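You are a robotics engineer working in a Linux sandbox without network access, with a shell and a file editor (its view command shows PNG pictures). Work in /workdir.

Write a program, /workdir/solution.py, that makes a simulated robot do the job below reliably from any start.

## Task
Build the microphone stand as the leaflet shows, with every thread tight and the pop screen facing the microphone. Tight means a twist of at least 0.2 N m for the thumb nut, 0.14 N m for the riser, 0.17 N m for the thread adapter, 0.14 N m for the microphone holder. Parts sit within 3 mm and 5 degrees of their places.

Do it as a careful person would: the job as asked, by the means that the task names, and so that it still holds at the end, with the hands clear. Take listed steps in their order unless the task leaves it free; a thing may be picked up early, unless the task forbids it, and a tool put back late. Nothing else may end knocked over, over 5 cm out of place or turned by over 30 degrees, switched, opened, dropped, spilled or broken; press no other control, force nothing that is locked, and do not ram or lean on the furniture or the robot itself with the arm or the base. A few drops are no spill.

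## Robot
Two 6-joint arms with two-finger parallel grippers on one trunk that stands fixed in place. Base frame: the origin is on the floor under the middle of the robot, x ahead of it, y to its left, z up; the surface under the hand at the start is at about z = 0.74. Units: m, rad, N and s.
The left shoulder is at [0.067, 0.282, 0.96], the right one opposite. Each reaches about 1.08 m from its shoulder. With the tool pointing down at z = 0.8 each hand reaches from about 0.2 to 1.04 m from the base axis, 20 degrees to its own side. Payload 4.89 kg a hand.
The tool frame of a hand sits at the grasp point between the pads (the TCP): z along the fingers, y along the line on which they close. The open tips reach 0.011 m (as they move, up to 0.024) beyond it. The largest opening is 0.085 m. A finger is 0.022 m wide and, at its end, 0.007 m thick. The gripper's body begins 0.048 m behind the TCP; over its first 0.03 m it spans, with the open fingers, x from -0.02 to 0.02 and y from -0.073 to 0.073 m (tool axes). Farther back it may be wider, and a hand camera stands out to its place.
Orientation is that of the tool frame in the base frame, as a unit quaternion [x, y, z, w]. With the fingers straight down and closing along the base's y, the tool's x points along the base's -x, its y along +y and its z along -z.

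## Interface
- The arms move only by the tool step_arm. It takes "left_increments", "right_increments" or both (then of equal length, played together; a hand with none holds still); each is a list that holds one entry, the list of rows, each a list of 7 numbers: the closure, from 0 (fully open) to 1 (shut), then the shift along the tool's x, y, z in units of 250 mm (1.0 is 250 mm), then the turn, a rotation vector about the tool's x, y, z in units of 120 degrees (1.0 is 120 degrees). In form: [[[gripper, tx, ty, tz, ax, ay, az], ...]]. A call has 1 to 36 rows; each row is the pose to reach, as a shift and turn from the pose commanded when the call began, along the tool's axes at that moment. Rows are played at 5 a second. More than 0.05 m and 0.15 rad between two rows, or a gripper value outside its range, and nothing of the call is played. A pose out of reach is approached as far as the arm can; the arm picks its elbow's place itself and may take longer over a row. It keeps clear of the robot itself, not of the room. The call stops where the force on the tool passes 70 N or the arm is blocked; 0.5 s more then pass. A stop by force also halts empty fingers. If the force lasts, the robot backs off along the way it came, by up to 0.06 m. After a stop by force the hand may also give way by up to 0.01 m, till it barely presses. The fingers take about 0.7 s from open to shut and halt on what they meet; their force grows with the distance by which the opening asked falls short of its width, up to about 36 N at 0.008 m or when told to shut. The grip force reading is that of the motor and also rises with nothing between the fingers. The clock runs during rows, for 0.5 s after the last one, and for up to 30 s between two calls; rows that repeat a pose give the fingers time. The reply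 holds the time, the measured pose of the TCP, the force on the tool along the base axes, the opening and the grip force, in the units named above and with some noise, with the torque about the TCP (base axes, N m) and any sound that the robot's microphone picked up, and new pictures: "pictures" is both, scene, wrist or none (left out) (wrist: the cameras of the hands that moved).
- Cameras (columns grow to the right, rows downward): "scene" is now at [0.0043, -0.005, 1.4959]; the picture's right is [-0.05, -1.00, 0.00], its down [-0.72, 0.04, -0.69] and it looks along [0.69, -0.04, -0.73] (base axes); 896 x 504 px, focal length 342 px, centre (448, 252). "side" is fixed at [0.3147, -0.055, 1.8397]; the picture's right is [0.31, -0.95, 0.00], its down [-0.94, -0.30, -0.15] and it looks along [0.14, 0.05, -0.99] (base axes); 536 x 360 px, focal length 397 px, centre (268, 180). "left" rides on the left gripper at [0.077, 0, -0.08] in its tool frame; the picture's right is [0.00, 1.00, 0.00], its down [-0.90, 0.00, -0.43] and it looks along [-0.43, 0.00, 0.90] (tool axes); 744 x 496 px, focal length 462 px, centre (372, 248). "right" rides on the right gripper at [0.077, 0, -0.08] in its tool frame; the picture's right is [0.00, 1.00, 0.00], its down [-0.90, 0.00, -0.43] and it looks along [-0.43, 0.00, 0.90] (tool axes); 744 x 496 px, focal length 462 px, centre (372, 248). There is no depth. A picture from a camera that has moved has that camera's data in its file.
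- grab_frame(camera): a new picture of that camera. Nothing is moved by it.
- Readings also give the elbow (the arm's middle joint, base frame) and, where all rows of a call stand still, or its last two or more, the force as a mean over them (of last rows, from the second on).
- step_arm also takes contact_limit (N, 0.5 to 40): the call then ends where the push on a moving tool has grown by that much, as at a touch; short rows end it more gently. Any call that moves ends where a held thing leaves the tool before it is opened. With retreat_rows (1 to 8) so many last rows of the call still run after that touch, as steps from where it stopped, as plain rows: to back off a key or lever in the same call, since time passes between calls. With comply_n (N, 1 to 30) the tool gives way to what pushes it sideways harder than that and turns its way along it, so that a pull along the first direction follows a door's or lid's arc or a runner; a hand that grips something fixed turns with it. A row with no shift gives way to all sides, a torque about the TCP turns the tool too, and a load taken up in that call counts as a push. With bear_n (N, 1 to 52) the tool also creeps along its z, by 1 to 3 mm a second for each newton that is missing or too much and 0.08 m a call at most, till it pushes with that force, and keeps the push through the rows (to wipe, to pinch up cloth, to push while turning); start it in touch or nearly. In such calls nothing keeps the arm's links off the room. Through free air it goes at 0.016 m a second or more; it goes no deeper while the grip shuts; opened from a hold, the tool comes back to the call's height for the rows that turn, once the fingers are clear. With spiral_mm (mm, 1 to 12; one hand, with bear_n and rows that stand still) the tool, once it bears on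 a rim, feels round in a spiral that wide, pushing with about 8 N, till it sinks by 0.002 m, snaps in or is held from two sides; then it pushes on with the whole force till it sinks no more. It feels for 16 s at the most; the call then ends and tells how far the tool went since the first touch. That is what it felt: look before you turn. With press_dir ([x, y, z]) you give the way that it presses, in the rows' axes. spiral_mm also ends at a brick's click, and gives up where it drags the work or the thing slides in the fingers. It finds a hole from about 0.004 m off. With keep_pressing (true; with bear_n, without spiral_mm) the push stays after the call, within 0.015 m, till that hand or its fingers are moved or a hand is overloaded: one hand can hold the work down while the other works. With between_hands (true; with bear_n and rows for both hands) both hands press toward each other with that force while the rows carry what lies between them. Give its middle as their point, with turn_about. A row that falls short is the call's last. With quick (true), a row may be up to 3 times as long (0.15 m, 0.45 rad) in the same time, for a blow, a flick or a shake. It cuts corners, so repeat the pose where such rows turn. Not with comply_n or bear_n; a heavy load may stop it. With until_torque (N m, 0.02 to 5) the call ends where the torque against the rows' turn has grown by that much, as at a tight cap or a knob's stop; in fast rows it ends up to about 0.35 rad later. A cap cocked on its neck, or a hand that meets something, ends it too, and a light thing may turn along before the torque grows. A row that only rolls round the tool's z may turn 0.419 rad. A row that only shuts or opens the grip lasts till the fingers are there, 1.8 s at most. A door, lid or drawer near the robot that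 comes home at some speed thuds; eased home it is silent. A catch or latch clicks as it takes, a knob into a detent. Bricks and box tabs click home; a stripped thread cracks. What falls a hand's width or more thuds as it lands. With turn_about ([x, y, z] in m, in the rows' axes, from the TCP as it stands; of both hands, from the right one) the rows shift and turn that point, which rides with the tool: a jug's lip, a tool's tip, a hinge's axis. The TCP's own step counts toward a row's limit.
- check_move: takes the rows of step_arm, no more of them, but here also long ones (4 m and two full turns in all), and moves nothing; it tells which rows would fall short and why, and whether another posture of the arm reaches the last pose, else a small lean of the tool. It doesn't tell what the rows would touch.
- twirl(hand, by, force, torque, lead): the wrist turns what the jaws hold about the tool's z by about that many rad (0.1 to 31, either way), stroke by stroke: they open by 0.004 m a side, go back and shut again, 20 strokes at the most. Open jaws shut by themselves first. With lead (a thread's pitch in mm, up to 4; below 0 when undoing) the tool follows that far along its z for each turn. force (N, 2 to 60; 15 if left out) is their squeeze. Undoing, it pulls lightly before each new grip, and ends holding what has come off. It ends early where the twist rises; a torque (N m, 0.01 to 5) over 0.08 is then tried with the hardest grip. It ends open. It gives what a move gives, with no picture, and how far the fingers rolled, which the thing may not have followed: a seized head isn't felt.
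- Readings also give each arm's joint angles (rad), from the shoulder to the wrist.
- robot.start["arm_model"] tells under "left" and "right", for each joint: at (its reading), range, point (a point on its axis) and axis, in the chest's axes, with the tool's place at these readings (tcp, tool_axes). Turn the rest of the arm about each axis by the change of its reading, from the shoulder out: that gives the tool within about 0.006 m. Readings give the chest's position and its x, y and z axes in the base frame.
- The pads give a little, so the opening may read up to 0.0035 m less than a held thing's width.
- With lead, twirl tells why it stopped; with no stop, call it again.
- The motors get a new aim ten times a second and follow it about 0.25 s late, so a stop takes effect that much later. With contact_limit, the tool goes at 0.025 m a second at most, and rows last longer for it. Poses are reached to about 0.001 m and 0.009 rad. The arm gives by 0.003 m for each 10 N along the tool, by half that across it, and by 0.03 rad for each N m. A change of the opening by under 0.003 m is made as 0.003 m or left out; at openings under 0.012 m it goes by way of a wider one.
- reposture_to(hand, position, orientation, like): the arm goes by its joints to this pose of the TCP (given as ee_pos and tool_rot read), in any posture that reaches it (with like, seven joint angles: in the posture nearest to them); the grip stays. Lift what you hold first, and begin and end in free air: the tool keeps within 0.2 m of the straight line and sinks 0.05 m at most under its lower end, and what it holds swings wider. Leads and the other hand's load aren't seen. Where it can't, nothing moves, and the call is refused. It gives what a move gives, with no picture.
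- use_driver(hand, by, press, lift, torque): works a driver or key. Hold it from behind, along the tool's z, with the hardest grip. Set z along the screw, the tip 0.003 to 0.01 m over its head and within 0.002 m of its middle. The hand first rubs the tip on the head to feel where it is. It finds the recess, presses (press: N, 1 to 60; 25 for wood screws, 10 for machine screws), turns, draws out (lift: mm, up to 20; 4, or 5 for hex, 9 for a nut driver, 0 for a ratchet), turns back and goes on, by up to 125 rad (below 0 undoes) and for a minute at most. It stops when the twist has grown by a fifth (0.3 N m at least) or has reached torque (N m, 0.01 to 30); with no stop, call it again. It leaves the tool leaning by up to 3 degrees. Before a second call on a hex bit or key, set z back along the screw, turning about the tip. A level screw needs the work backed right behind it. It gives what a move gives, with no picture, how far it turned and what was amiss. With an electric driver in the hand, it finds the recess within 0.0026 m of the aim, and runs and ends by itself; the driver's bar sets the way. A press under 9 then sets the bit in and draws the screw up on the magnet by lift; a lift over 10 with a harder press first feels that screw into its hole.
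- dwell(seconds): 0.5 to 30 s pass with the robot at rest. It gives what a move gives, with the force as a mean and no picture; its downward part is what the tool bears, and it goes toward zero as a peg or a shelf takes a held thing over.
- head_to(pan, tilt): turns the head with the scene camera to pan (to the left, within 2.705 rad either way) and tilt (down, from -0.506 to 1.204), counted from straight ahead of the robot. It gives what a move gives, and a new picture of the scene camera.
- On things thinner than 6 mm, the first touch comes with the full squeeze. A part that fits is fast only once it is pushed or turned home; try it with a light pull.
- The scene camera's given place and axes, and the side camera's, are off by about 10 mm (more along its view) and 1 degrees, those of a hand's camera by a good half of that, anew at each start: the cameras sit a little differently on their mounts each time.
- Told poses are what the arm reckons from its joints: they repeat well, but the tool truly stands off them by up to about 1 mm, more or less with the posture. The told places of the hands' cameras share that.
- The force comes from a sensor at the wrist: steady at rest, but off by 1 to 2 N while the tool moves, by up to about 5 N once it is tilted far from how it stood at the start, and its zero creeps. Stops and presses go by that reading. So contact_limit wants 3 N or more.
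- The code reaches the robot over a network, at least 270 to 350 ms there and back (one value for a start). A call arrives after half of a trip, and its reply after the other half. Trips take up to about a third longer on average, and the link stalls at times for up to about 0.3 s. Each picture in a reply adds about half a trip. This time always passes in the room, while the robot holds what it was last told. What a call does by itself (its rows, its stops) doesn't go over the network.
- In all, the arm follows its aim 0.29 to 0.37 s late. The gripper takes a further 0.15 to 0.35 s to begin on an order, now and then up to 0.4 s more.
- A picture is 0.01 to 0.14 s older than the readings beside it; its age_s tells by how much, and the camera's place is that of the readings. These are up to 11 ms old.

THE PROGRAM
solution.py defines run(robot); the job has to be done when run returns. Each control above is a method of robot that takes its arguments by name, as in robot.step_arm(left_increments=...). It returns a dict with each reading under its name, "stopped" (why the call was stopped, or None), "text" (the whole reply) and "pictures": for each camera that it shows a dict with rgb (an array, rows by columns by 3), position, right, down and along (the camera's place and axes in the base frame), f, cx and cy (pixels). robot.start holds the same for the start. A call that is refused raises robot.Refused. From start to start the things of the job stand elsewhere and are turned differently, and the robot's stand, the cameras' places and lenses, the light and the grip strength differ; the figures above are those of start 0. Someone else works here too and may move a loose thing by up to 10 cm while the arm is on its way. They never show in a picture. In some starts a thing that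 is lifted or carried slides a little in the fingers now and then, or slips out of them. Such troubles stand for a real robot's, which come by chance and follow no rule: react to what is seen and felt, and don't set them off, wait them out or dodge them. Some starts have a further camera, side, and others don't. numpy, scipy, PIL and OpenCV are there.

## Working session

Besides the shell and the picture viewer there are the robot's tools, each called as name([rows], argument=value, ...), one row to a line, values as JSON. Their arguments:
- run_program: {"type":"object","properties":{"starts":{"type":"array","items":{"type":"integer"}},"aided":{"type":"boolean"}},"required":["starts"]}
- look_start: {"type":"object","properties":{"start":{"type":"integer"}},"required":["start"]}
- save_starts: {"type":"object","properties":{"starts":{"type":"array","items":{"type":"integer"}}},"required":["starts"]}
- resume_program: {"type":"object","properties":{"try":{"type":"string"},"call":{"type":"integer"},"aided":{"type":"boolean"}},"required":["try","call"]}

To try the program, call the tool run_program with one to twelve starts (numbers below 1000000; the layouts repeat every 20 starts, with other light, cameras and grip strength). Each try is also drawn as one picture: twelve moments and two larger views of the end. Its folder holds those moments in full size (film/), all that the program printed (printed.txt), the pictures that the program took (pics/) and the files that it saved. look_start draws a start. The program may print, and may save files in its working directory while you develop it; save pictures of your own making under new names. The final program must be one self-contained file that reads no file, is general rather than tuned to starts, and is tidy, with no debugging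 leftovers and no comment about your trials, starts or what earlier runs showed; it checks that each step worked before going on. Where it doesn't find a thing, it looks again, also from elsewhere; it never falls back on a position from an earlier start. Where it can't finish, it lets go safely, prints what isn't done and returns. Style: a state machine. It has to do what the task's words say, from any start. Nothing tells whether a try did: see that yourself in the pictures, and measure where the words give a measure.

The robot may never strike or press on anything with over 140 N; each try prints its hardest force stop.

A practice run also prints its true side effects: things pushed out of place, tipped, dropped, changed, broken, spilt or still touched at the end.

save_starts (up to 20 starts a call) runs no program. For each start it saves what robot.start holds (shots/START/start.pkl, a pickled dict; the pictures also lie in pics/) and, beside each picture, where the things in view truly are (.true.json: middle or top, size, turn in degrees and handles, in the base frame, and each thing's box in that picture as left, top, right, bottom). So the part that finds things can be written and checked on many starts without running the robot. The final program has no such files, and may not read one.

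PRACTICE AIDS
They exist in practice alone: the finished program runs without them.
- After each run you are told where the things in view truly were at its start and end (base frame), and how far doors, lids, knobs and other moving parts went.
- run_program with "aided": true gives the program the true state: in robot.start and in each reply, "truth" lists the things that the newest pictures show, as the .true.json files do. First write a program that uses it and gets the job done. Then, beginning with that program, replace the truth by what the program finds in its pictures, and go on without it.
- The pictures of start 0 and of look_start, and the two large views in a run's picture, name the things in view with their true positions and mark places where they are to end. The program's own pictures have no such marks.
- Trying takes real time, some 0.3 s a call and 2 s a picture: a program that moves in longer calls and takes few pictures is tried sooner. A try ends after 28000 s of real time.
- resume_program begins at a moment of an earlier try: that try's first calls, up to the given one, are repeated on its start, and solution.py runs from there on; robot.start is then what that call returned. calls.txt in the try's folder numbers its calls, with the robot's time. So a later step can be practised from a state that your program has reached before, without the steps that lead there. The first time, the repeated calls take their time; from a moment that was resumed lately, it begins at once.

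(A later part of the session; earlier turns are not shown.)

run_program(starts=[114,116,121,1098,1107,414,1022,1114,1073,1035,1069,1030])

```text
start 114: the program ran to its end; ended at 2406 s after 460 calls; force stops 0; side effects: none; picture: runs/035_start114/film.png
truly, at the start (base frame, m): stand base middle [0.522, -0.035, 0.771], turned -83.0 degrees; three-armed plate middle [0.621, 0.223, 0.771], turned -14.0 degrees; rubber bush middle [0.417, 0.387, 0.746], turned -36.0 degrees; rubber bush middle [0.425, 0.131, 0.755], turned 136.0 degrees; load washer middle [0.41, 0.255, 0.758], turned -90.0 degrees; rubber bush middle [0.465, 0.135, 0.755], turned -90.0 degrees; rubber bush middle [0.465, 0.19, 0.755], turned -90.0 degrees; load washer middle [0.465, 0.255, 0.758], turned -90.0 degrees; rubber bush middle [0.417, 0.336, 0.755], turned 91.0 degrees; rubber bush middle [0.52, 0.19, 0.755], turned -90.0 degrees; load washer middle [0.52, 0.255, 0.758], turned -90.0 degrees; blue collar middle [0.42, -0.28, 0.758], turned -90.0 degrees; grey microphone middle [0.499, -0.316, 0.798], turned 164.0 degrees; blue windscreen middle [0.579, -0.365, 0.771], turned -120.0 degrees; pop screen middle [0.6, -0.25, 0.865], turned -90.0 degrees; thumb nut middle [0.417, 0.297, 0.756], turned -176.0 degrees
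truly, at the end (base frame, m): stand base middle [0.522, -0.035, 0.771], turned -83.0 degrees; three-armed plate middle [0.513, -0.025, 0.786], turned 37.0 degrees; rubber bush middle [0.576, -0.029, 0.784], turned 75.0 degrees; rubber bush middle [0.49, 0.008, 0.766], turned 111.0 degrees; load washer middle [0.49, 0.008, 0.792], turned -156.0 degrees; rubber bush middle [0.5, -0.085, 0.766], turned -9.0 degrees; rubber bush middle [0.576, -0.029, 0.766], turned 113.0 degrees; load washer middle [0.575, -0.029, 0.792], turned 83.0 degrees; rubber bush middle [0.501, -0.085, 0.784], turned 86.0 degrees; rubber bush middle [0.489, 0.007, 0.784], turned 9.0 degrees; load washer middle [0.501, -0.085, 0.792], turned -52.0 degrees; blue collar middle [0.521, -0.035, 0.832], turned -74.0 degrees; grey microphone middle [0.521, -0.035, 0.917], turned -157.0 degrees; blue windscreen middle [0.521, -0.036, 0.959], turned -83.0 degrees; pop screen middle [0.462, -0.043, 0.876], turned -83.0 degrees; thumb nut middle [0.501, -0.085, 0.801], turned -95.0 degrees
mount: the bush has slipped out of the fingers
verify: the bush isn't on its place
mount: the plate didn't go onto its place
mount: the plate didn't go onto its place
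mount: the plate didn't go onto its place
mount: the bush has slipped out of the fingers
mount: the bush has slipped out of the fingers
pick: the fingers met something on their way to the pop screen
the stand is built

start 116: the program ran to its end; ended at 1943 s after 348 calls; force stops 0; side effects: none; picture: runs/035_start116/film.png
truly, at the start (base frame, m): stand base middle [0.549, 0.097, 0.771], turned 3.0 degrees; three-armed plate middle [0.695, 0.328, 0.77], turned -89.0 degrees; rubber bush middle [0.507, 0.23, 0.755], turned -89.0 degrees; rubber bush middle [0.507, 0.285, 0.755], turned -89.0 degrees; load washer middle [0.506, 0.35, 0.758], turned -89.0 degrees; rubber bush middle [0.605, 0.313, 0.755], turned -12.0 degrees; rubber bush middle [0.562, 0.39, 0.755], turned -49.0 degrees; load washer middle [0.561, 0.351, 0.758], turned -89.0 degrees; rubber bush middle [0.617, 0.232, 0.755], turned -89.0 degrees; rubber bush middle [0.552, 0.3, 0.755], turned 56.0 degrees; load washer middle [0.616, 0.352, 0.758], turned -89.0 degrees; blue collar middle [0.527, -0.172, 0.758], turned -89.0 degrees; grey microphone middle [0.642, -0.181, 0.798], turned -48.0 degrees; blue windscreen middle [0.671, -0.29, 0.769], turned -88.0 degrees; pop screen middle [0.706, -0.141, 0.865], turned -89.0 degrees; thumb nut middle [0.516, 0.469, 0.747], turned -118.0 degrees
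truly, at the end (base frame, m): stand base middle [0.549, 0.096, 0.771], turned 3.0 degrees; three-armed plate middle [0.561, 0.09, 0.786], turned -117.0 degrees; rubber bush middle [0.547, 0.15, 0.766], turned -161.0 degrees; rubber bush middle [0.597, 0.072, 0.766], turned 48.0 degrees; load washer middle [0.546, 0.15, 0.792], turned 170.0 degrees; rubber bush middle [0.503, 0.067, 0.784], turned 79.0 degrees; rubber bush middle [0.546, 0.15, 0.784], turned 164.0 degrees; load washer middle [0.504, 0.067, 0.792], turned -86.0 degrees; rubber bush middle [0.504, 0.067, 0.766], turned -55.0 degrees; rubber bush middle [0.597, 0.072, 0.784], turned -70.0 degrees; load washer middle [0.597, 0.072, 0.792], turned 34.0 degrees; blue collar middle [0.549, 0.096, 0.833], turned -75.0 degrees; grey microphone middle [0.549, 0.096, 0.917], turned -31.0 degrees; blue windscreen middle [0.549, 0.096, 0.959], turned 16.0 degrees; pop screen middle [0.552, 0.036, 0.876], turned 3.0 degrees; thumb nut middle [0.504, 0.067, 0.801], turned 168.0 degrees
pick: the fingers didn't close on the bush
pick: the nut has slipped out of the fingers
pick: the windscreen isn't where it was seen
the stand is built

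start 121: the program ran to its end; ended at 2630 s after 440 calls; force stops 0; side effects: none; picture: runs/035_start121/film.png
truly, at the start (base frame, m): stand base middle [0.708, -0.035, 0.771], turned -162.0 degrees; three-armed plate middle [0.807, 0.261, 0.766], turned 177.0 degrees; rubber bush middle [0.558, 0.133, 0.755], turned -90.0 degrees; rubber bush middle [0.671, 0.203, 0.755], turned 88.0 degrees; load washer middle [0.558, 0.253, 0.758], turned -90.0 degrees; rubber bush middle [0.63, 0.195, 0.755], turned 51.0 degrees; rubber bush middle [0.702, 0.317, 0.755], turned -122.0 degrees; load washer middle [0.613, 0.254, 0.758], turned -90.0 degrees; rubber bush middle [0.691, 0.388, 0.746], turned -73.0 degrees; rubber bush middle [0.72, 0.134, 0.755], turned -136.0 degrees; load washer middle [0.668, 0.254, 0.758], turned -90.0 degrees; blue collar middle [0.57, -0.28, 0.758], turned -90.0 degrees; grey microphone middle [0.645, -0.28, 0.798], turned -90.0 degrees; blue windscreen middle [0.601, -0.373, 0.771], turned -130.0 degrees; pop screen middle [0.75, -0.25, 0.865], turned -90.0 degrees; thumb nut middle [0.559, 0.174, 0.757], turned -162.0 degrees
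truly, at the end (base frame, m): stand base middle [0.708, -0.035, 0.771], turned -163.0 degrees; three-armed plate middle [0.712, -0.048, 0.786], turned -163.0 degrees; rubber bush middle [0.655, -0.023, 0.784], turned -56.0 degrees; rubber bush middle [0.725, -0.086, 0.784], turned 103.0 degrees; load washer middle [0.655, -0.023, 0.792], turned -120.0 degrees; rubber bush middle [0.745, 0.005, 0.766], turned -97.0 degrees; rubber bush middle [0.724, -0.086, 0.766], turned -9.0 degrees; load washer middle [0.725, -0.087, 0.792], turned 0.0 degrees; rubber bush middle [0.745, 0.004, 0.784], turned 95.0 degrees; rubber bush middle [0.655, -0.023, 0.766], turned -149.0 degrees; load washer middle [0.745, 0.004, 0.792], turned 103.0 degrees; blue collar middle [0.708, -0.035, 0.832], turned -79.0 degrees; grey microphone middle [0.708, -0.034, 0.917], turned -58.0 degrees; blue windscreen middle [0.708, -0.034, 0.959], turned -98.0 degrees; pop screen middle [0.689, 0.026, 0.876], turned -163.0 degrees; thumb nut middle [0.724, -0.087, 0.801], turned 3.0 degrees
pick: the pop screen isn't where it was seen
pick: the fingers didn't close on the pop screen
search: there is no clear way for the arm
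search: there is no clear way for the arm
search: there is no clear way for the arm
search: there is no clear way for the arm
search: there is no clear way for the arm
search: there is no clear way for the arm
search: there is no clear way for the arm
search: there is no clear way for the arm
search: there is no clear way for the arm
finish: there is no clear way for the arm
not mounted: pop screen

start 1098: the program ran to its end; ended at 1837 s after 312 calls; force stops 0; side effects: none; picture: runs/035_start1098/film.png
truly, at the start (base frame, m): stand base middle [0.535, -0.031, 0.771], turned -23.0 degrees; three-armed plate middle [0.647, 0.233, 0.77], turned -86.0 degrees; rubber bush middle [0.502, 0.351, 0.755], turned -87.0 degrees; rubber bush middle [0.462, 0.178, 0.755], turned -86.0 degrees; load washer middle [0.457, 0.243, 0.758], turned -86.0 degrees; rubber bush middle [0.483, 0.143, 0.755], turned 171.0 degrees; rubber bush middle [0.533, 0.172, 0.755], turned 42.0 degrees; load washer middle [0.512, 0.247, 0.758], turned -86.0 degrees; rubber bush middle [0.613, 0.137, 0.755], turned -25.0 degrees; rubber bush middle [0.5, 0.285, 0.755], turned -172.0 degrees; load washer middle [0.567, 0.251, 0.758], turned -86.0 degrees; blue collar middle [0.47, -0.28, 0.758], turned -90.0 degrees; grey microphone middle [0.563, -0.323, 0.798], turned -6.0 degrees; blue windscreen middle [0.65, -0.38, 0.771], turned -108.0 degrees; pop screen middle [0.65, -0.25, 0.865], turned -90.0 degrees; thumb nut middle [0.459, 0.347, 0.756], turned 108.0 degrees
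truly, at the end (base frame, m): stand base middle [0.535, -0.031, 0.771], turned -23.0 degrees; three-armed plate middle [0.543, -0.042, 0.786], turned -143.0 degrees; rubber bush middle [0.568, -0.074, 0.766], turned 25.0 degrees; rubber bush middle [0.557, 0.018, 0.766], turned 178.0 degrees; load washer middle [0.567, -0.074, 0.792], turned 71.0 degrees; rubber bush middle [0.556, 0.019, 0.784], turned 42.0 degrees; rubber bush middle [0.482, -0.038, 0.766], turned 66.0 degrees; load washer middle [0.482, -0.038, 0.792], turned -14.0 degrees; rubber bush middle [0.568, -0.075, 0.784], turned 102.0 degrees; rubber bush middle [0.482, -0.038, 0.784], turned -102.0 degrees; load washer middle [0.556, 0.018, 0.792], turned -106.0 degrees; blue collar middle [0.536, -0.031, 0.833], turned -74.0 degrees; grey microphone middle [0.535, -0.031, 0.917], turned 32.0 degrees; blue windscreen middle [0.535, -0.032, 0.959], turned -69.0 degrees; pop screen middle [0.512, -0.086, 0.876], turned -22.0 degrees; thumb nut middle [0.568, -0.074, 0.801], turned -173.0 degrees
the stand is built

start 1107: the program ran to its end; ended at 1963 s after 340 calls; force stops 0; side effects: none; picture: runs/035_start1107/film.png
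truly, at the start (base frame, m): stand base middle [0.572, -0.049, 0.771], turned -19.0 degrees; three-armed plate middle [0.626, 0.203, 0.763], turned -77.0 degrees; rubber bush middle [0.41, 0.135, 0.755], turned -90.0 degrees; rubber bush middle [0.41, 0.19, 0.755], turned -90.0 degrees; load washer middle [0.41, 0.255, 0.758], turned -90.0 degrees; rubber bush middle [0.577, 0.326, 0.755], turned -99.0 degrees; rubber bush middle [0.504, 0.213, 0.755], turned -81.0 degrees; load washer middle [0.465, 0.255, 0.758], turned -90.0 degrees; rubber bush middle [0.52, 0.135, 0.755], turned -90.0 degrees; rubber bush middle [0.448, 0.309, 0.755], turned -145.0 degrees; load washer middle [0.52, 0.255, 0.758], turned -90.0 degrees; blue collar middle [0.411, -0.294, 0.758], turned -91.0 degrees; grey microphone middle [0.539, -0.328, 0.798], turned -32.0 degrees; blue windscreen middle [0.459, -0.385, 0.771], turned -125.0 degrees; pop screen middle [0.591, -0.268, 0.865], turned -91.0 degrees; thumb nut middle [0.41, 0.376, 0.747], turned 153.0 degrees
truly, at the end (base frame, m): stand base middle [0.571, -0.049, 0.771], turned -19.0 degrees; three-armed plate middle [0.58, -0.059, 0.786], turned -139.0 degrees; rubber bush middle [0.606, -0.09, 0.766], turned 56.0 degrees; rubber bush middle [0.59, 0.002, 0.766], turned 177.0 degrees; load washer middle [0.607, -0.09, 0.792], turned 29.0 degrees; rubber bush middle [0.607, -0.09, 0.784], turned 17.0 degrees; rubber bush middle [0.519, -0.06, 0.784], turned -10.0 degrees; load washer middle [0.518, -0.059, 0.792], turned -108.0 degrees; rubber bush middle [0.518, -0.059, 0.766], turned -65.0 degrees; rubber bush middle [0.589, 0.001, 0.784], turned 90.0 degrees; load washer middle [0.589, 0.002, 0.792], turned 176.0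 degrees; blue collar middle [0.571, -0.049, 0.833], turned -72.0 degrees; grey microphone middle [0.572, -0.049, 0.917], turned -4.0 degrees; blue windscreen middle [0.572, -0.049, 0.959], turned -83.0 degrees; pop screen middle [0.552, -0.106, 0.876], turned -19.0 degrees; thumb nut middle [0.589, 0.002, 0.801], turned 30.0 degrees
the stand is built

start 414: the program ran to its end; ended at 2194 s after 378 calls; force stops 0; side effects: none; picture: runs/035_start414/film.png
truly, at the start (base frame, m): stand base middle [0.522, -0.035, 0.771], turned -83.0 degrees; three-armed plate middle [0.621, 0.223, 0.771], turned -14.0 degrees; rubber bush middle [0.417, 0.387, 0.746], turned -36.0 degrees; rubber bush middle [0.425, 0.131, 0.755], turned 136.0 degrees; load washer middle [0.41, 0.255, 0.758], turned -90.0 degrees; rubber bush middle [0.465, 0.135, 0.755], turned -90.0 degrees; rubber bush middle [0.465, 0.19, 0.755], turned -90.0 degrees; load washer middle [0.465, 0.255, 0.758], turned -90.0 degrees; rubber bush middle [0.417, 0.336, 0.755], turned 91.0 degrees; rubber bush middle [0.52, 0.19, 0.755], turned -90.0 degrees; load washer middle [0.52, 0.255, 0.758], turned -90.0 degrees; blue collar middle [0.42, -0.28, 0.758], turned -90.0 degrees; grey microphone middle [0.499, -0.316, 0.798], turned 164.0 degrees; blue windscreen middle [0.579, -0.365, 0.771], turned -120.0 degrees; pop screen middle [0.6, -0.25, 0.865], turned -90.0 degrees; thumb nut middle [0.417, 0.297, 0.756], turned -176.0 degrees
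truly, at the end (base frame, m): stand base middle [0.522, -0.035, 0.771], turned -83.0 degrees; three-armed plate middle [0.535, -0.034, 0.786], turned -83.0 degrees; rubber bush middle [0.489, 0.007, 0.784], turned -179.0 degrees; rubber bush middle [0.501, -0.085, 0.784], turned -143.0 degrees; load washer middle [0.49, 0.008, 0.792], turned -156.0 degrees; rubber bush middle [0.501, -0.084, 0.766], turned -9.0 degrees; rubber bush middle [0.489, 0.008, 0.766], turned -126.0 degrees; load washer middle [0.501, -0.085, 0.792], turned -56.0 degrees; rubber bush middle [0.576, -0.028, 0.784], turned -158.0 degrees; rubber bush middle [0.576, -0.029, 0.766], turned 113.0 degrees; load washer middle [0.575, -0.029, 0.792], turned 94.0 degrees; blue collar middle [0.522, -0.035, 0.832], turned -71.0 degrees; grey microphone middle [0.522, -0.035, 0.917], turned -157.0 degrees; blue windscreen middle [0.521, -0.035, 0.959], turned -83.0 degrees; pop screen middle [0.462, -0.043, 0.876], turned -83.0 degrees; thumb nut middle [0.576, -0.028, 0.801], turned -14.0 degrees
pick: the riser isn't where it was seen
the stand is built

start 1022: the program ran to its end; ended at 1114 s after 215 calls; force stops 0; side effects: none; picture: runs/035_start1022/film.png
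truly, at the start (base frame, m): stand base middle [0.635, -0.029, 0.771], turned 97.0 degrees; three-armed plate middle [0.714, 0.206, 0.768], turned -79.0 degrees; rubber bush middle [0.51, 0.135, 0.755], turned -90.0 degrees; rubber bush middle [0.506, 0.368, 0.751], turned 99.0 degrees; load washer middle [0.51, 0.255, 0.758], turned -90.0 degrees; rubber bush middle [0.55, 0.158, 0.755], turned -34.0 degrees; rubber bush middle [0.609, 0.297, 0.755], turned 153.0 degrees; load washer middle [0.565, 0.255, 0.758], turned -90.0 degrees; rubber bush middle [0.62, 0.135, 0.755], turned -90.0 degrees; rubber bush middle [0.554, 0.329, 0.755], turned -56.0 degrees; load washer middle [0.62, 0.255, 0.758], turned -90.0 degrees; blue collar middle [0.527, -0.293, 0.758], turned -88.0 degrees; grey microphone middle [0.602, -0.291, 0.798], turned -88.0 degrees; blue windscreen middle [0.577, -0.375, 0.771], turned -55.0 degrees; pop screen middle [0.706, -0.257, 0.865], turned -88.0 degrees; thumb nut middle [0.58, 0.39, 0.747], turned -36.0 degrees
truly, at the end (base frame, m): stand base middle [0.635, -0.029, 0.771], turned 97.0 degrees; three-armed plate middle [0.643, -0.04, 0.786], turned -144.0 degrees; rubber bush middle [0.582, -0.035, 0.766], turned -69.0 degrees; rubber bush middle [0.667, -0.072, 0.784], turned -106.0 degrees; load washer middle [0.656, 0.021, 0.792], turned 171.0 degrees; rubber bush middle [0.667, -0.072, 0.766], turned 109.0 degrees; rubber bush middle [0.657, 0.021, 0.784], turned -20.0 degrees; load washer middle [0.667, -0.072, 0.792], turned 9.0 degrees; rubber bush middle [0.657, 0.021, 0.766], turned 174.0 degrees; rubber bush middle [0.581, -0.035, 0.784], turned -20.0 degrees; load washer middle [0.582, -0.035, 0.792], turned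 -99.0 degrees; blue collar middle [0.527, -0.293, 0.758], turned -88.0 degrees; grey microphone middle [0.602, -0.291, 0.798], turned -88.0 degrees; blue windscreen middle [0.577, -0.375, 0.771], turned -55.0 degrees; pop screen middle [0.706, -0.257, 0.865], turned -88.0 degrees; thumb nut middle [0.656, 0.021, 0.801], turned -144.0 degrees
set_down: there is no clear way for the arm
set_down: there is no clear way for the arm
set_down: there is no clear way for the arm
set_down: there is no clear way for the arm
set_down: there is no clear way for the arm
set_down: there is no clear way for the arm
set_down: there is no clear way for the arm
set_down: there is no clear way for the arm
set_down: there is no clear way for the arm
set_down: there is no clear way for the arm
set_down: there is no clear way for the arm
set_down: there is no clear way for the arm
set_down: there is no clear way for the arm
finish: there is no clear way for the arm
not mounted: nut, riser, collar, adapter, holder, microphone, windscreen, pop screen

start 1114: the program ran to its end; ended at 1963 s after 333 calls; force stops 0; side effects: none; picture: runs/035_start1114/film.png
truly, at the start (base frame, m): stand base middle [0.522, -0.035, 0.771], turned -83.0 degrees; three-armed plate middle [0.621, 0.223, 0.771], turned -14.0 degrees; rubber bush middle [0.417, 0.387, 0.746], turned -36.0 degrees; rubber bush middle [0.425, 0.131, 0.755], turned 136.0 degrees; load washer middle [0.41, 0.255, 0.758], turned -90.0 degrees; rubber bush middle [0.465, 0.135, 0.755], turned -90.0 degrees; rubber bush middle [0.465, 0.19, 0.755], turned -90.0 degrees; load washer middle [0.465, 0.255, 0.758], turned -90.0 degrees; rubber bush middle [0.417, 0.336, 0.755], turned 91.0 degrees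; rubber bush middle [0.52, 0.19, 0.755], turned -90.0 degrees; load washer middle [0.52, 0.255, 0.758], turned -90.0 degrees; blue collar middle [0.42, -0.28, 0.758], turned -90.0 degrees; grey microphone middle [0.499, -0.316, 0.798], turned 164.0 degrees; blue windscreen middle [0.579, -0.365, 0.771], turned -120.0 degrees; pop screen middle [0.6, -0.25, 0.865], turned -90.0 degrees; thumb nut middle [0.417, 0.297, 0.756], turned -176.0 degrees
truly, at the end (base frame, m): stand base middle [0.522, -0.035, 0.771], turned -83.0 degrees; three-armed plate middle [0.535, -0.034, 0.786], turned -83.0 degrees; rubber bush middle [0.489, 0.007, 0.784], turned 180.0 degrees; rubber bush middle [0.501, -0.085, 0.784], turned -144.0 degrees; load washer middle [0.489, 0.007, 0.792], turned -153.0 degrees; rubber bush middle [0.501, -0.085, 0.766], turned -10.0 degrees; rubber bush middle [0.49, 0.008, 0.766], turned -127.0 degrees; load washer middle [0.576, -0.029, 0.792], turned 95.0 degrees; rubber bush middle [0.576, -0.029, 0.784], turned -158.0 degrees; rubber bush middle [0.575, -0.028, 0.766], turned 106.0 degrees; load washer middle [0.501, -0.085, 0.792], turned -61.0 degrees; blue collar middle [0.522, -0.034, 0.833], turned -69.0 degrees; grey microphone middle [0.522, -0.035, 0.917], turned -156.0 degrees; blue windscreen middle [0.522, -0.036, 0.959], turned -80.0 degrees; pop screen middle [0.463, -0.042, 0.876], turned -82.0 degrees; thumb nut middle [0.576, -0.029, 0.801], turned -20.0 degrees
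the stand is built

start 1073: the program ran to its end; ended at 2596 s after 476 calls; force stops 0; side effects: none; picture: runs/035_start1073/film.png
truly, at the start (base frame, m): stand base middle [0.711, 0.016, 0.771], turned 98.0 degrees; three-armed plate middle [0.749, 0.28, 0.77], turned -90.0 degrees; rubber bush middle [0.711, 0.37, 0.755], turned 177.0 degrees; rubber bush middle [0.654, 0.432, 0.746], turned 73.0 degrees; load washer middle [0.56, 0.305, 0.758], turned -90.0 degrees; rubber bush middle [0.561, 0.185, 0.755], turned -18.0 degrees; rubber bush middle [0.696, 0.439, 0.746], turned 178.0 degrees; load washer middle [0.615, 0.305, 0.758], turned -90.0 degrees; rubber bush middle [0.723, 0.18, 0.755], turned 166.0 degrees; rubber bush middle [0.67, 0.24, 0.755], turned -90.0 degrees; load washer middle [0.67, 0.305, 0.758], turned -90.0 degrees; blue collar middle [0.574, -0.245, 0.758], turned -91.0 degrees; grey microphone middle [0.64, -0.294, 0.798], turned 161.0 degrees; blue windscreen middle [0.73, -0.323, 0.771], turned 64.0 degrees; pop screen middle [0.754, -0.219, 0.865], turned -91.0 degrees; thumb nut middle [0.61, 0.422, 0.749], turned 25.0 degrees
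truly, at the end (base frame, m): stand base middle [0.711, 0.016, 0.771], turned 98.0 degrees; three-armed plate middle [0.72, 0.005, 0.786], turned -142.0 degrees; rubber bush middle [0.744, -0.026, 0.766], turned -99.0 degrees; rubber bush middle [0.743, -0.027, 0.784], turned 123.0 degrees; load washer middle [0.731, 0.066, 0.792], turned 156.0 degrees; rubber bush middle [0.731, 0.066, 0.766], turned -115.0 degrees; rubber bush middle [0.657, 0.008, 0.784], turned 133.0 degrees; load washer middle [0.657, 0.009, 0.792], turned -125.0 degrees; rubber bush middle [0.731, 0.066, 0.784], turned 98.0 degrees; rubber bush middle [0.657, 0.008, 0.766], turned -82.0 degrees; load washer middle [0.743, -0.026, 0.792], turned 53.0 degrees; blue collar middle [0.711, 0.016, 0.833], turned -84.0 degrees; grey microphone middle [0.712, 0.016, 0.917], turned -176.0 degrees; blue windscreen middle [0.711, 0.016, 0.959], turned 87.0 degrees; pop screen middle [0.77, 0.025, 0.876], turned -82.0 degrees; thumb nut middle [0.744, -0.027, 0.801], turned 172.0 degrees
mount: the washer has slipped out of the fingers
mount: the washer has slipped out of the fingers
mount: the nut has slipped out of the fingers
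mount: the riser has slipped out of the fingers
mount: the riser has slipped out of the fingers
the stand is built

start 1035: the program ran to its end; ended at 1964 s after 329 calls; force stops 0; side effects: none; picture: runs/035_start1035/film.png
truly, at the start (base frame, m): stand base middle [0.574, 0.055, 0.771], turned 129.0 degrees; three-armed plate middle [0.68, 0.37, 0.763], turned 19.0 degrees; rubber bush middle [0.543, 0.24, 0.755], turned -99.0 degrees; rubber bush middle [0.57, 0.392, 0.755], turned 155.0 degrees; load washer middle [0.462, 0.35, 0.758], turned -91.0 degrees; rubber bush middle [0.534, 0.478, 0.746], turned -9.0 degrees; rubber bush middle [0.502, 0.298, 0.755], turned -70.0 degrees; load washer middle [0.517, 0.35, 0.758], turned -91.0 degrees; rubber bush middle [0.597, 0.482, 0.746], turned -26.0 degrees; rubber bush middle [0.455, 0.259, 0.755], turned -19.0 degrees; load washer middle [0.572, 0.349, 0.758], turned -91.0 degrees; blue collar middle [0.47, -0.18, 0.758], turned -90.0 degrees; grey microphone middle [0.662, -0.225, 0.798], turned -172.0 degrees; blue windscreen middle [0.541, -0.303, 0.768], turned 77.0 degrees; pop screen middle [0.65, -0.15, 0.865], turned -90.0 degrees; thumb nut middle [0.463, 0.415, 0.756], turned -91.0 degrees
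truly, at the end (base frame, m): stand base middle [0.574, 0.056, 0.771], turned 129.0 degrees; three-armed plate middle [0.572, 0.069, 0.786], turned 9.0 degrees; rubber bush middle [0.565, 0.109, 0.766], turned -165.0 degrees; rubber bush middle [0.566, 0.109, 0.784], turned 14.0 degrees; load washer middle [0.566, 0.108, 0.792], turned -174.0 degrees; rubber bush middle [0.532, 0.022, 0.784], turned -44.0 degrees; rubber bush middle [0.624, 0.036, 0.766], turned 134.0 degrees; load washer middle [0.624, 0.036, 0.792], turned 21.0 degrees; rubber bush middle [0.532, 0.022, 0.766], turned -47.0 degrees; rubber bush middle [0.624, 0.037, 0.784], turned -115.0 degrees; load washer middle [0.532, 0.022, 0.792], turned -69.0 degrees; blue collar middle [0.575, 0.055, 0.833], turned -74.0 degrees; grey microphone middle [0.574, 0.056, 0.917], turned -149.0 degrees; blue windscreen middle [0.574, 0.056, 0.959], turned -171.0 degrees; pop screen middle [0.621, 0.094, 0.876], turned -51.0 degrees; thumb nut middle [0.532, 0.022, 0.801], turned -96.0 degrees
the stand is built

start 1069: the program ran to its end; ended at 1890 s after 324 calls; force stops 0; side effects: none; picture: runs/035_start1069/film.png
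truly, at the start (base frame, m): stand base middle [0.721, -0.032, 0.771], turned 17.0 degrees; three-armed plate middle [0.899, 0.23, 0.77], turned -90.0 degrees; rubber bush middle [0.874, 0.386, 0.746], turned -170.0 degrees; rubber bush middle [0.75, 0.152, 0.755], turned -25.0 degrees; load washer middle [0.71, 0.255, 0.758], turned -90.0 degrees; rubber bush middle [0.877, 0.324, 0.755], turned 89.0 degrees; rubber bush middle [0.753, 0.202, 0.755], turned -56.0 degrees; load washer middle [0.765, 0.255, 0.758], turned -90.0 degrees; rubber bush middle [0.863, 0.134, 0.755], turned 126.0 degrees; rubber bush middle [0.815, 0.211, 0.755], turned 88.0 degrees; load washer middle [0.82, 0.255, 0.758], turned -90.0 degrees; blue collar middle [0.72, -0.28, 0.758], turned -90.0 degrees; grey microphone middle [0.795, -0.28, 0.798], turned -90.0 degrees; blue windscreen middle [0.912, -0.349, 0.771], turned -81.0 degrees; pop screen middle [0.9, -0.25, 0.865], turned -90.0 degrees; thumb nut middle [0.8, 0.383, 0.747], turned 144.0 degrees
truly, at the end (base frame, m): stand base middle [0.721, -0.032, 0.771], turned 17.0 degrees; three-armed plate middle [0.734, -0.035, 0.786], turned -104.0 degrees; rubber bush middle [0.683, -0.071, 0.784], turned 161.0 degrees; rubber bush middle [0.773, -0.044, 0.784], turned -158.0 degrees; load washer middle [0.773, -0.044, 0.792], turned 124.0 degrees; rubber bush middle [0.773, -0.045, 0.766], turned -106.0 degrees; rubber bush middle [0.683, -0.071, 0.766], turned 21.0 degrees; load washer middle [0.706, 0.021, 0.792], turned -136.0 degrees; rubber bush middle [0.705, 0.02, 0.766], turned 82.0 degrees; rubber bush middle [0.705, 0.02, 0.784], turned 73.0 degrees; load washer middle [0.683, -0.071, 0.792], turned -45.0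 degrees; blue collar middle [0.721, -0.032, 0.833], turned -82.0 degrees; grey microphone middle [0.721, -0.032, 0.917], turned -73.0 degrees; blue windscreen middle [0.721, -0.032, 0.959], turned -50.0 degrees; pop screen middle [0.737, -0.089, 0.876], turned -164.0 degrees; thumb nut middle [0.705, 0.02, 0.801], turned 37.0 degrees
the stand is built

start 1030: the program ran to its end; ended at 2324 s after 438 calls; force stops 0; side effects: none; picture: runs/035_start1030/film.png
truly, at the start (base frame, m): stand base middle [0.561, -0.035, 0.771], turned 125.0 degrees; three-armed plate middle [0.699, 0.23, 0.77], turned -90.0 degrees; rubber bush middle [0.503, 0.155, 0.755], turned -171.0 degrees; rubber bush middle [0.582, 0.195, 0.755], turned -102.0 degrees; load washer middle [0.51, 0.255, 0.758], turned -90.0 degrees; rubber bush middle [0.565, 0.135, 0.755], turned -90.0 degrees; rubber bush middle [0.673, 0.14, 0.755], turned -163.0 degrees; load washer middle [0.565, 0.255, 0.758], turned -90.0 degrees; rubber bush middle [0.62, 0.135, 0.755], turned -90.0 degrees; rubber bush middle [0.551, 0.325, 0.755], turned -178.0 degrees; load washer middle [0.62, 0.255, 0.758], turned -90.0 degrees; blue collar middle [0.512, -0.306, 0.758], turned -86.0 degrees; grey microphone middle [0.67, -0.363, 0.798], turned 101.0 degrees; blue windscreen middle [0.59, -0.395, 0.771], turned 39.0 degrees; pop screen middle [0.69, -0.263, 0.865], turned -86.0 degrees; thumb nut middle [0.554, 0.372, 0.749], turned 72.0 degrees
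truly, at the end (base frame, m): stand base middle [0.561, -0.035, 0.771], turned 124.0 degrees; three-armed plate middle [0.573, -0.04, 0.786], turned -116.0 degrees; rubber bush middle [0.609, -0.059, 0.784], turned 59.0 degrees; rubber bush middle [0.609, -0.059, 0.766], turned 66.0 degrees; load washer middle [0.516, -0.065, 0.792], turned -100.0 degrees; rubber bush middle [0.516, -0.065, 0.766], turned -42.0 degrees; rubber bush middle [0.557, 0.019, 0.784], turned -161.0 degrees; load washer middle [0.61, -0.058, 0.792], turned -9.0 degrees; rubber bush middle [0.557, 0.019, 0.766], turned -160.0 degrees; rubber bush middle [0.516, -0.065, 0.784], turned -111.0 degrees; load washer middle [0.557, 0.019, 0.792], turned -147.0 degrees; blue collar middle [0.561, -0.034, 0.832], turned -59.0 degrees; grey microphone middle [0.561, -0.035, 0.917], turned 135.0 degrees; blue windscreen middle [0.561, -0.035, 0.959], turned 74.0 degrees; pop screen middle [0.61, -0.001, 0.876], turned -56.0 degrees; thumb nut middle [0.516, -0.065, 0.801], turned -8.0 degrees
pick: the bush isn't where it was seen
mount: the bush has slipped out of the fingers
mount: the nut has slipped out of the fingers
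set_down: the nut has slipped out of the fingers
the stand is built
```

```bash
cd /workdir; ls runs/035_start121; grep -n "19:pop" runs/035_start121/log.txt | head -1; awk '/19:pop/{f=1} f' runs/035_start121/log.txt | cut -c1-260 | head -70
```

```text
calls.pkl
calls.txt
film
film.png
log.txt
moments.pkl
pics
printed.txt
solution.py
times.txt
352:#350 t2105 PICK r 19:pop screen 
#350 t2105 PICK r 19:pop screen 
   plan pop:0@0.750,-0.250/72 cost 0.3 lean 0 roll -1.5 open 20 tip 210.0 
   loose True [ 0.3 -0.4  0.2] 0.21 m 0.67 of 0.72 tone 0.91
   grip -1.5 5.9 34.0 [ 0.4 -0.2  0.1] [-1.3  0.8  0.6]
   feel False [-0.1  0.1  0.1] [-1.6  1.1  0.4] gap 6
   feel False [ 0.3 -0.   0.3] [-1.1  0.5 -0.9] gap 6
#357 t2126 MOUNT r 19:pop screen 
   base True  [-0.2 -0.3 -0.1] 0.15 m 0.85
   load [-0.  -0.5  0.7] tilt [ 0.  -0.   0.9] m 0.72  at [  0.   -0.5 235.3] 
   feel False [-0.3  0.3 -0.5] [-1.2  0.7 -0.4] gap 6
   feel False [-0.1 -0.6  0.2] [-1.1  0.8 -0.4] gap 6
#361 t2143 VERIFY r 19:pop screen 
   base True  [0.2 0.2 0.1] 0.1 m 0.84
   lean [-1.1 -2.   0.1] []
   seated [-0.  -0.   0.3] m 0.66 tone 0.8 col [-0.2 -0.1]
#362 t2146 STEADY r 19:pop screen 
#374 t2192 VERIFY r 19:pop screen 
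   base True  [-0.3 -0.2 -0. ] -0.01 m 0.87
   lean [ 2.2 -0.1  0.1] []
   seated [-0.3 -0.4  1.9] m 0.7 tone 0.83 col [-0.3 -0.1]
   base True  [ 0.3  0.1 -0.2] 0.12 m 0.84
   lean [1.6 0.  0.7] []
   seated [-0.5  0.4  3.8] m 0.48 tone 0.76 col [-0.  -0.1]
   base True  [-0.3 -0.1  0.1] 0.04 m 0.88
   lean [ 1.6 -0.   0.6] []
   seated [-0.3  0.6  4.9] m 0.5 tone 0.78 col [-0.3 -0.2]
#378 t2235 PICK l 19:pop screen try 2
   plan pop:S0@0.691,0.023/60 cost 0.3 lean 0 roll -0.7 open 16 tip 210.0 
   loose False [-0.4 -0.3 -0. ] 0.0 m 0.26 of 0.6 tone 0.47
!! #381 TROUBLE in pick: the pop screen isn't where it was seen
#381 t2244 RECOVER l 19:pop screen try 3
#382 t2248 SEARCH l 19:pop screen try 3
   base True  [-0.2 -0.6  1.1] -0.16 m 0.85
   survey 0.69,0.02 3 new  | gone  | missing {'pop screen': 1}
#387 t2266 SEARCH l 19:pop screen try 3
   base True  [ 0.1  1.2 -0.4] 0.31 m 0.81
   survey 0.66,-0.28 3 new  | gone  | missing {'pop screen': 1}
#393 t2313 SEARCH r 19:pop screen try 3
   base True  [ 0.2 -0.4 -0.2] -0.09 m 0.77
   survey 0.71,-0.03 3 new  | gone  | missing {'pop screen': 1}
#397 t2352 SEARCH r 19:pop screen try 3
   base True  [-0.3 -1.3  0.6] -0.07 m 0.87
   survey 0.66,0.23 3 new  | gone  | missing {'pop screen': 1}
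#401 t2396 SEARCH l 19:pop screen try 3
   base True  [ 0.2  1.6 -0.3] -0.01 m 0.8
   survey 0.66,-0.28 3 new  | gone  | missing {'pop screen': 1}
#405 t2435 SEARCH r 19:pop screen try 3
   base True  [ 0.2  0.2 -0.1] 0.05 m 0.82
   survey 0.60,-0.17 3 new pop:2@0.689,0.027/81 | gone  | missing {}
#409 t2477 PICK l 19:pop screen try 4
   plan pop:2@0.689,0.027/81 cost 0.4 lean 2 roll -0.4 open 20 tip 210.0 
   loose True [-0.3 -0.9 -0. ] 0.72 m 0.37 of 0.81 tone 0.6
   grip -1.5 10.9 34.7 [ 0.2 -1.5  0.7] [ 1.4 -3.8  0.8]
!! #416 TROUBLE in pick: the fingers didn't close on the pop screen
#416 t2500 RECOVER l 19:pop screen try 5
#417 t2503 SEARCH l 19:pop screen try 5
   base True  [-0.4 -1.2  0.2] -0.21 m 0.89
   survey 0.69,0.04 3 new  | gone pop:3@0.689,0.026/81 | missing {'pop screen': 1}
#422 t2522 SEARCH l 19:pop screen try 5
   survey 0.60,-0.47 3 new  | gone  | missing {'pop screen': 1}
#426 t2565 SEARCH r 19:pop screen try 5
   base True  [ 0.1 -0.2  0.2] -0.03 m 0.86
   survey 0.60,0.12 3 new  | gone  | missing {'pop screen': 1}
#430 t2586 SEARCH l 19:pop screen try 5
!! #432 TROUBLE in search: there is no clear way for the arm
#432 t2616 RECOVER r 19:pop screen try 6
#433 t2618 SEARCH r 19:pop screen try 6
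!! #433 TROUBLE in search: there is no clear way for the arm
#433 t2618 RECOVER r 19:pop screen try 7
#434 t2620 SEARCH r 19:pop screen try 7
```

```bash
cd /workdir && awk '/12:nut/{f=1} f' runs/035_start1022/log.txt | cut -c1-260 | head -30; cat dev_mom.py; cat dev_res.py exp_6.py
```

```text
#182 t1027 PICK r 12:nut 
   plan nut:89@0.635,0.374/85 cost 4.6 lean 21 roll -0.9 open 41 tip 15.8 -> 0.45,-0.01 tilt 90
   loose True [0.8 0.8 0.1] 0.55 m 0.74 of 0.85 tone 0.98
   grip 19.0 26.9 35.3 [-0.  -0.4  0.5] [ 0.2 -0.2  1.4]
   feel False [ 0.3 -0.2 -0. ] [ 0.4 -0.2 -0.3] gap 27
#188 t1048 SET_DOWN r 12:nut 
!! #188 TROUBLE in set_down: there is no clear way for the arm
#188 t1048 RECOVER r 12:nut try 2
   feel False [ 0.3 -0.2 -0. ] [ 0.5 -0.1 -0.2] gap 27
   grip 19.0 26.9 35.8 [ 0.3 -0.2 -0. ] [ 0.4 -0.3 -0.2]
#190 t1051 SET_DOWN r 12:nut try 2
!! #190 TROUBLE in set_down: there is no clear way for the arm
#190 t1051 RECOVER r 12:nut try 3
   feel False [ 0.3 -0.2 -0. ] [ 0.2 -0.3  0.1] gap 27
   grip 19.0 26.9 35.5 [ 0.3 -0.2 -0. ] [ 0.4 -0.2 -0.2]
#192 t1055 SET_DOWN r 12:nut try 3
!! #192 TROUBLE in set_down: there is no clear way for the arm
#192 t1055 RECOVER r 12:nut try 4
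   feel False [ 0.3 -0.2 -0. ] [ 0.3 -0.4  0.1] gap 27
   grip 19.0 26.9 35.5 [ 0.3 -0.2 -0. ] [ 0.2 -0.2  0.2]
#194 t1060 SET_DOWN r 12:nut try 4
!! #194 TROUBLE in set_down: there is no clear way for the arm
#194 t1060 RECOVER r 12:nut try 5
   feel False [ 0.3 -0.2 -0. ] [ 0.4  0.  -0.2] gap 27
   grip 19.0 26.9 34.9 [ 0.3 -0.2 -0. ] [ 0.5 -0.2  0. ]
#196 t1064 SET_DOWN r 12:nut try 5
!! #196 TROUBLE in set_down: there is no clear way for the arm
#196 t1064 RECOVER r 12:nut try 6
   feel False [ 0.3 -0.2 -0. ] [ 0.5 -0.3 -0.1] gap 27
   grip 19.0 26.9 35.8 [ 0.3 -0.2 -0. ] [ 0.3 -0.2 -0.1]

# moments: what the program knew at each state and sighting
_MOM=None
def _P(p): return None if p is None else (p.p.copy(),p.R.copy())
def _T(t): return None if t is None else dict(kind=t.kind,pose=_P(t.pose),match=t.match,standing=t.standing)
def _S(s): return s and dict(bench=(s.bench.height,s.bench.low,s.bench.high),base=_T(s.base),fixtures={k:_T(t) for k,t in s.fixtures.items()},loose=[_T(t) for t in s.loose],done=s.done,column=_P(s.column),failed=[_P(p) for p in s.failed])
def _V(v): return dict(n=v.n,hand=v.hand,gap=v.gap,offset=_P(v.camera.offset),mount=_P(v.camera.mount) if hasattr(v.camera,"mount") else None,zoom=v.camera.zoom,wood=v.camera.wood)
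def _put(**e):
    global _MOM
    if _MOM is None: _MOM=open('moments.pkl','wb')
    _pk.dump(dict(n=ROBOT.n,scene=_S(JOB.scene),**e),_MOM); _MOM.flush()
_oi=View.__init__
def _init(self,picture,camera,gap): _oi(self,picture,camera,gap); self.n=ROBOT.n; self.hand=JOB.arm.name
View.__init__=_init
def _hook(owner,name,rec):
    old=getattr(owner,name) if owner else globals()[name]
    def new(*a,**k): _put(what=name,**rec(*a,**k)); return old(*a,**k)
    setattr(owner,name,new) if owner else globals().__setitem__(name,new)
_hook(Scene,'take_in',lambda s,views,c:dict(views=[_V(v) for v in views],centre=c))
_hook(Scene,'sight_seated',lambda s,views,step:dict(views=[_V(v) for v in views]))
_hook(Scene,'sight_loose',lambda s,view,t:dict(views=[_V(view)],thing=_T(t)))
_hook(None,'sight_load',lambda view,load,*a:dict(views=[_V(view)],thing=_T(load)))
def _J(j):
    a,g=j.arm,j.grip
    return dict(hand=a.name,aim=_P(a.aim),gap=a.gap,load=_T(a.load),width=a.part and a.part.width,grip=isinstance(g,Grip) and dict(thing=_T(g.thing),hold=_P(g.hold),opening=g.opening,place=_P(g.place),width=g.part.width))
for _s in ('choose','pick','set_down','mount'): _hook(Job,_s,_J)

def restore(robot,old,n):
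    """the job as it stood at a choose moment of an earlier try"""
    global LOG,ROBOT,JOB
    LOG=open('log.txt','w'); first=_pk.load(open(f'/workdir/runs/{old}/calls.pkl','rb'))[2]
    for k in ('arm_model','chest position'):
        if k not in robot.start: robot.start[k]=first[k]
    ROBOT=robot=Rec(robot); JOB=job=Job(robot)
    f=open(f'/workdir/runs/{old}/moments.pkl','rb'); es=[]
    while True:
        try: es.append(_pk.load(f))
        except EOFError: break
    T=lambda d: Thing(d['kind'],Pose(*d['pose']),d['match'],d['standing'])
    e=[e for e in es if e['what']=='choose' and e['n']==n][-1]; s=e['scene']
    job.scene=Scene(Bench(*s['bench']),T(s['base']),{k:T(t) for k,t in s['fixtures'].items()},[T(t) for t in s['loose']],s['done'],[],Pose(*s['column']))
    for arm in job.arms:
        v=[v for x in es for v in x.get('views',[]) if v['hand']==arm.name][-1]; c=arm.camera
        c.offset,c.zoom,c.wood,c.calibrated,c.mount=Pose(*v['offset']),v['zoom'],v['wood'],True,Pose(*v['mount'])
        if arm.name==e['hand']: job.arm=arm
    return job
def go_on(job,state=State.CHOOSE,until=lambda job,state:False):
    while state is not State.END and not until(job,state):
        try: state=getattr(job,state.name.lower())()
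        except Trouble as trouble:
            job.tries+=1; state=State.RECOVER if job.tries<MOST_TRIES else State.FINISH
    return state

import os as _os
def run(robot):
    S=int(_os.getcwd().split('start')[-1]); n={61:319,64:158,66:192,69:274,71:344,62:457}[S]
    job=restore(robot,f'020_start{S}',n); d=job.scene.done
    if S==71: job.leads=[job.scene.base.pose.p]
    go_on(job,until=lambda j,s:j.scene.done>d)
    say('END',job.scene.done)
```

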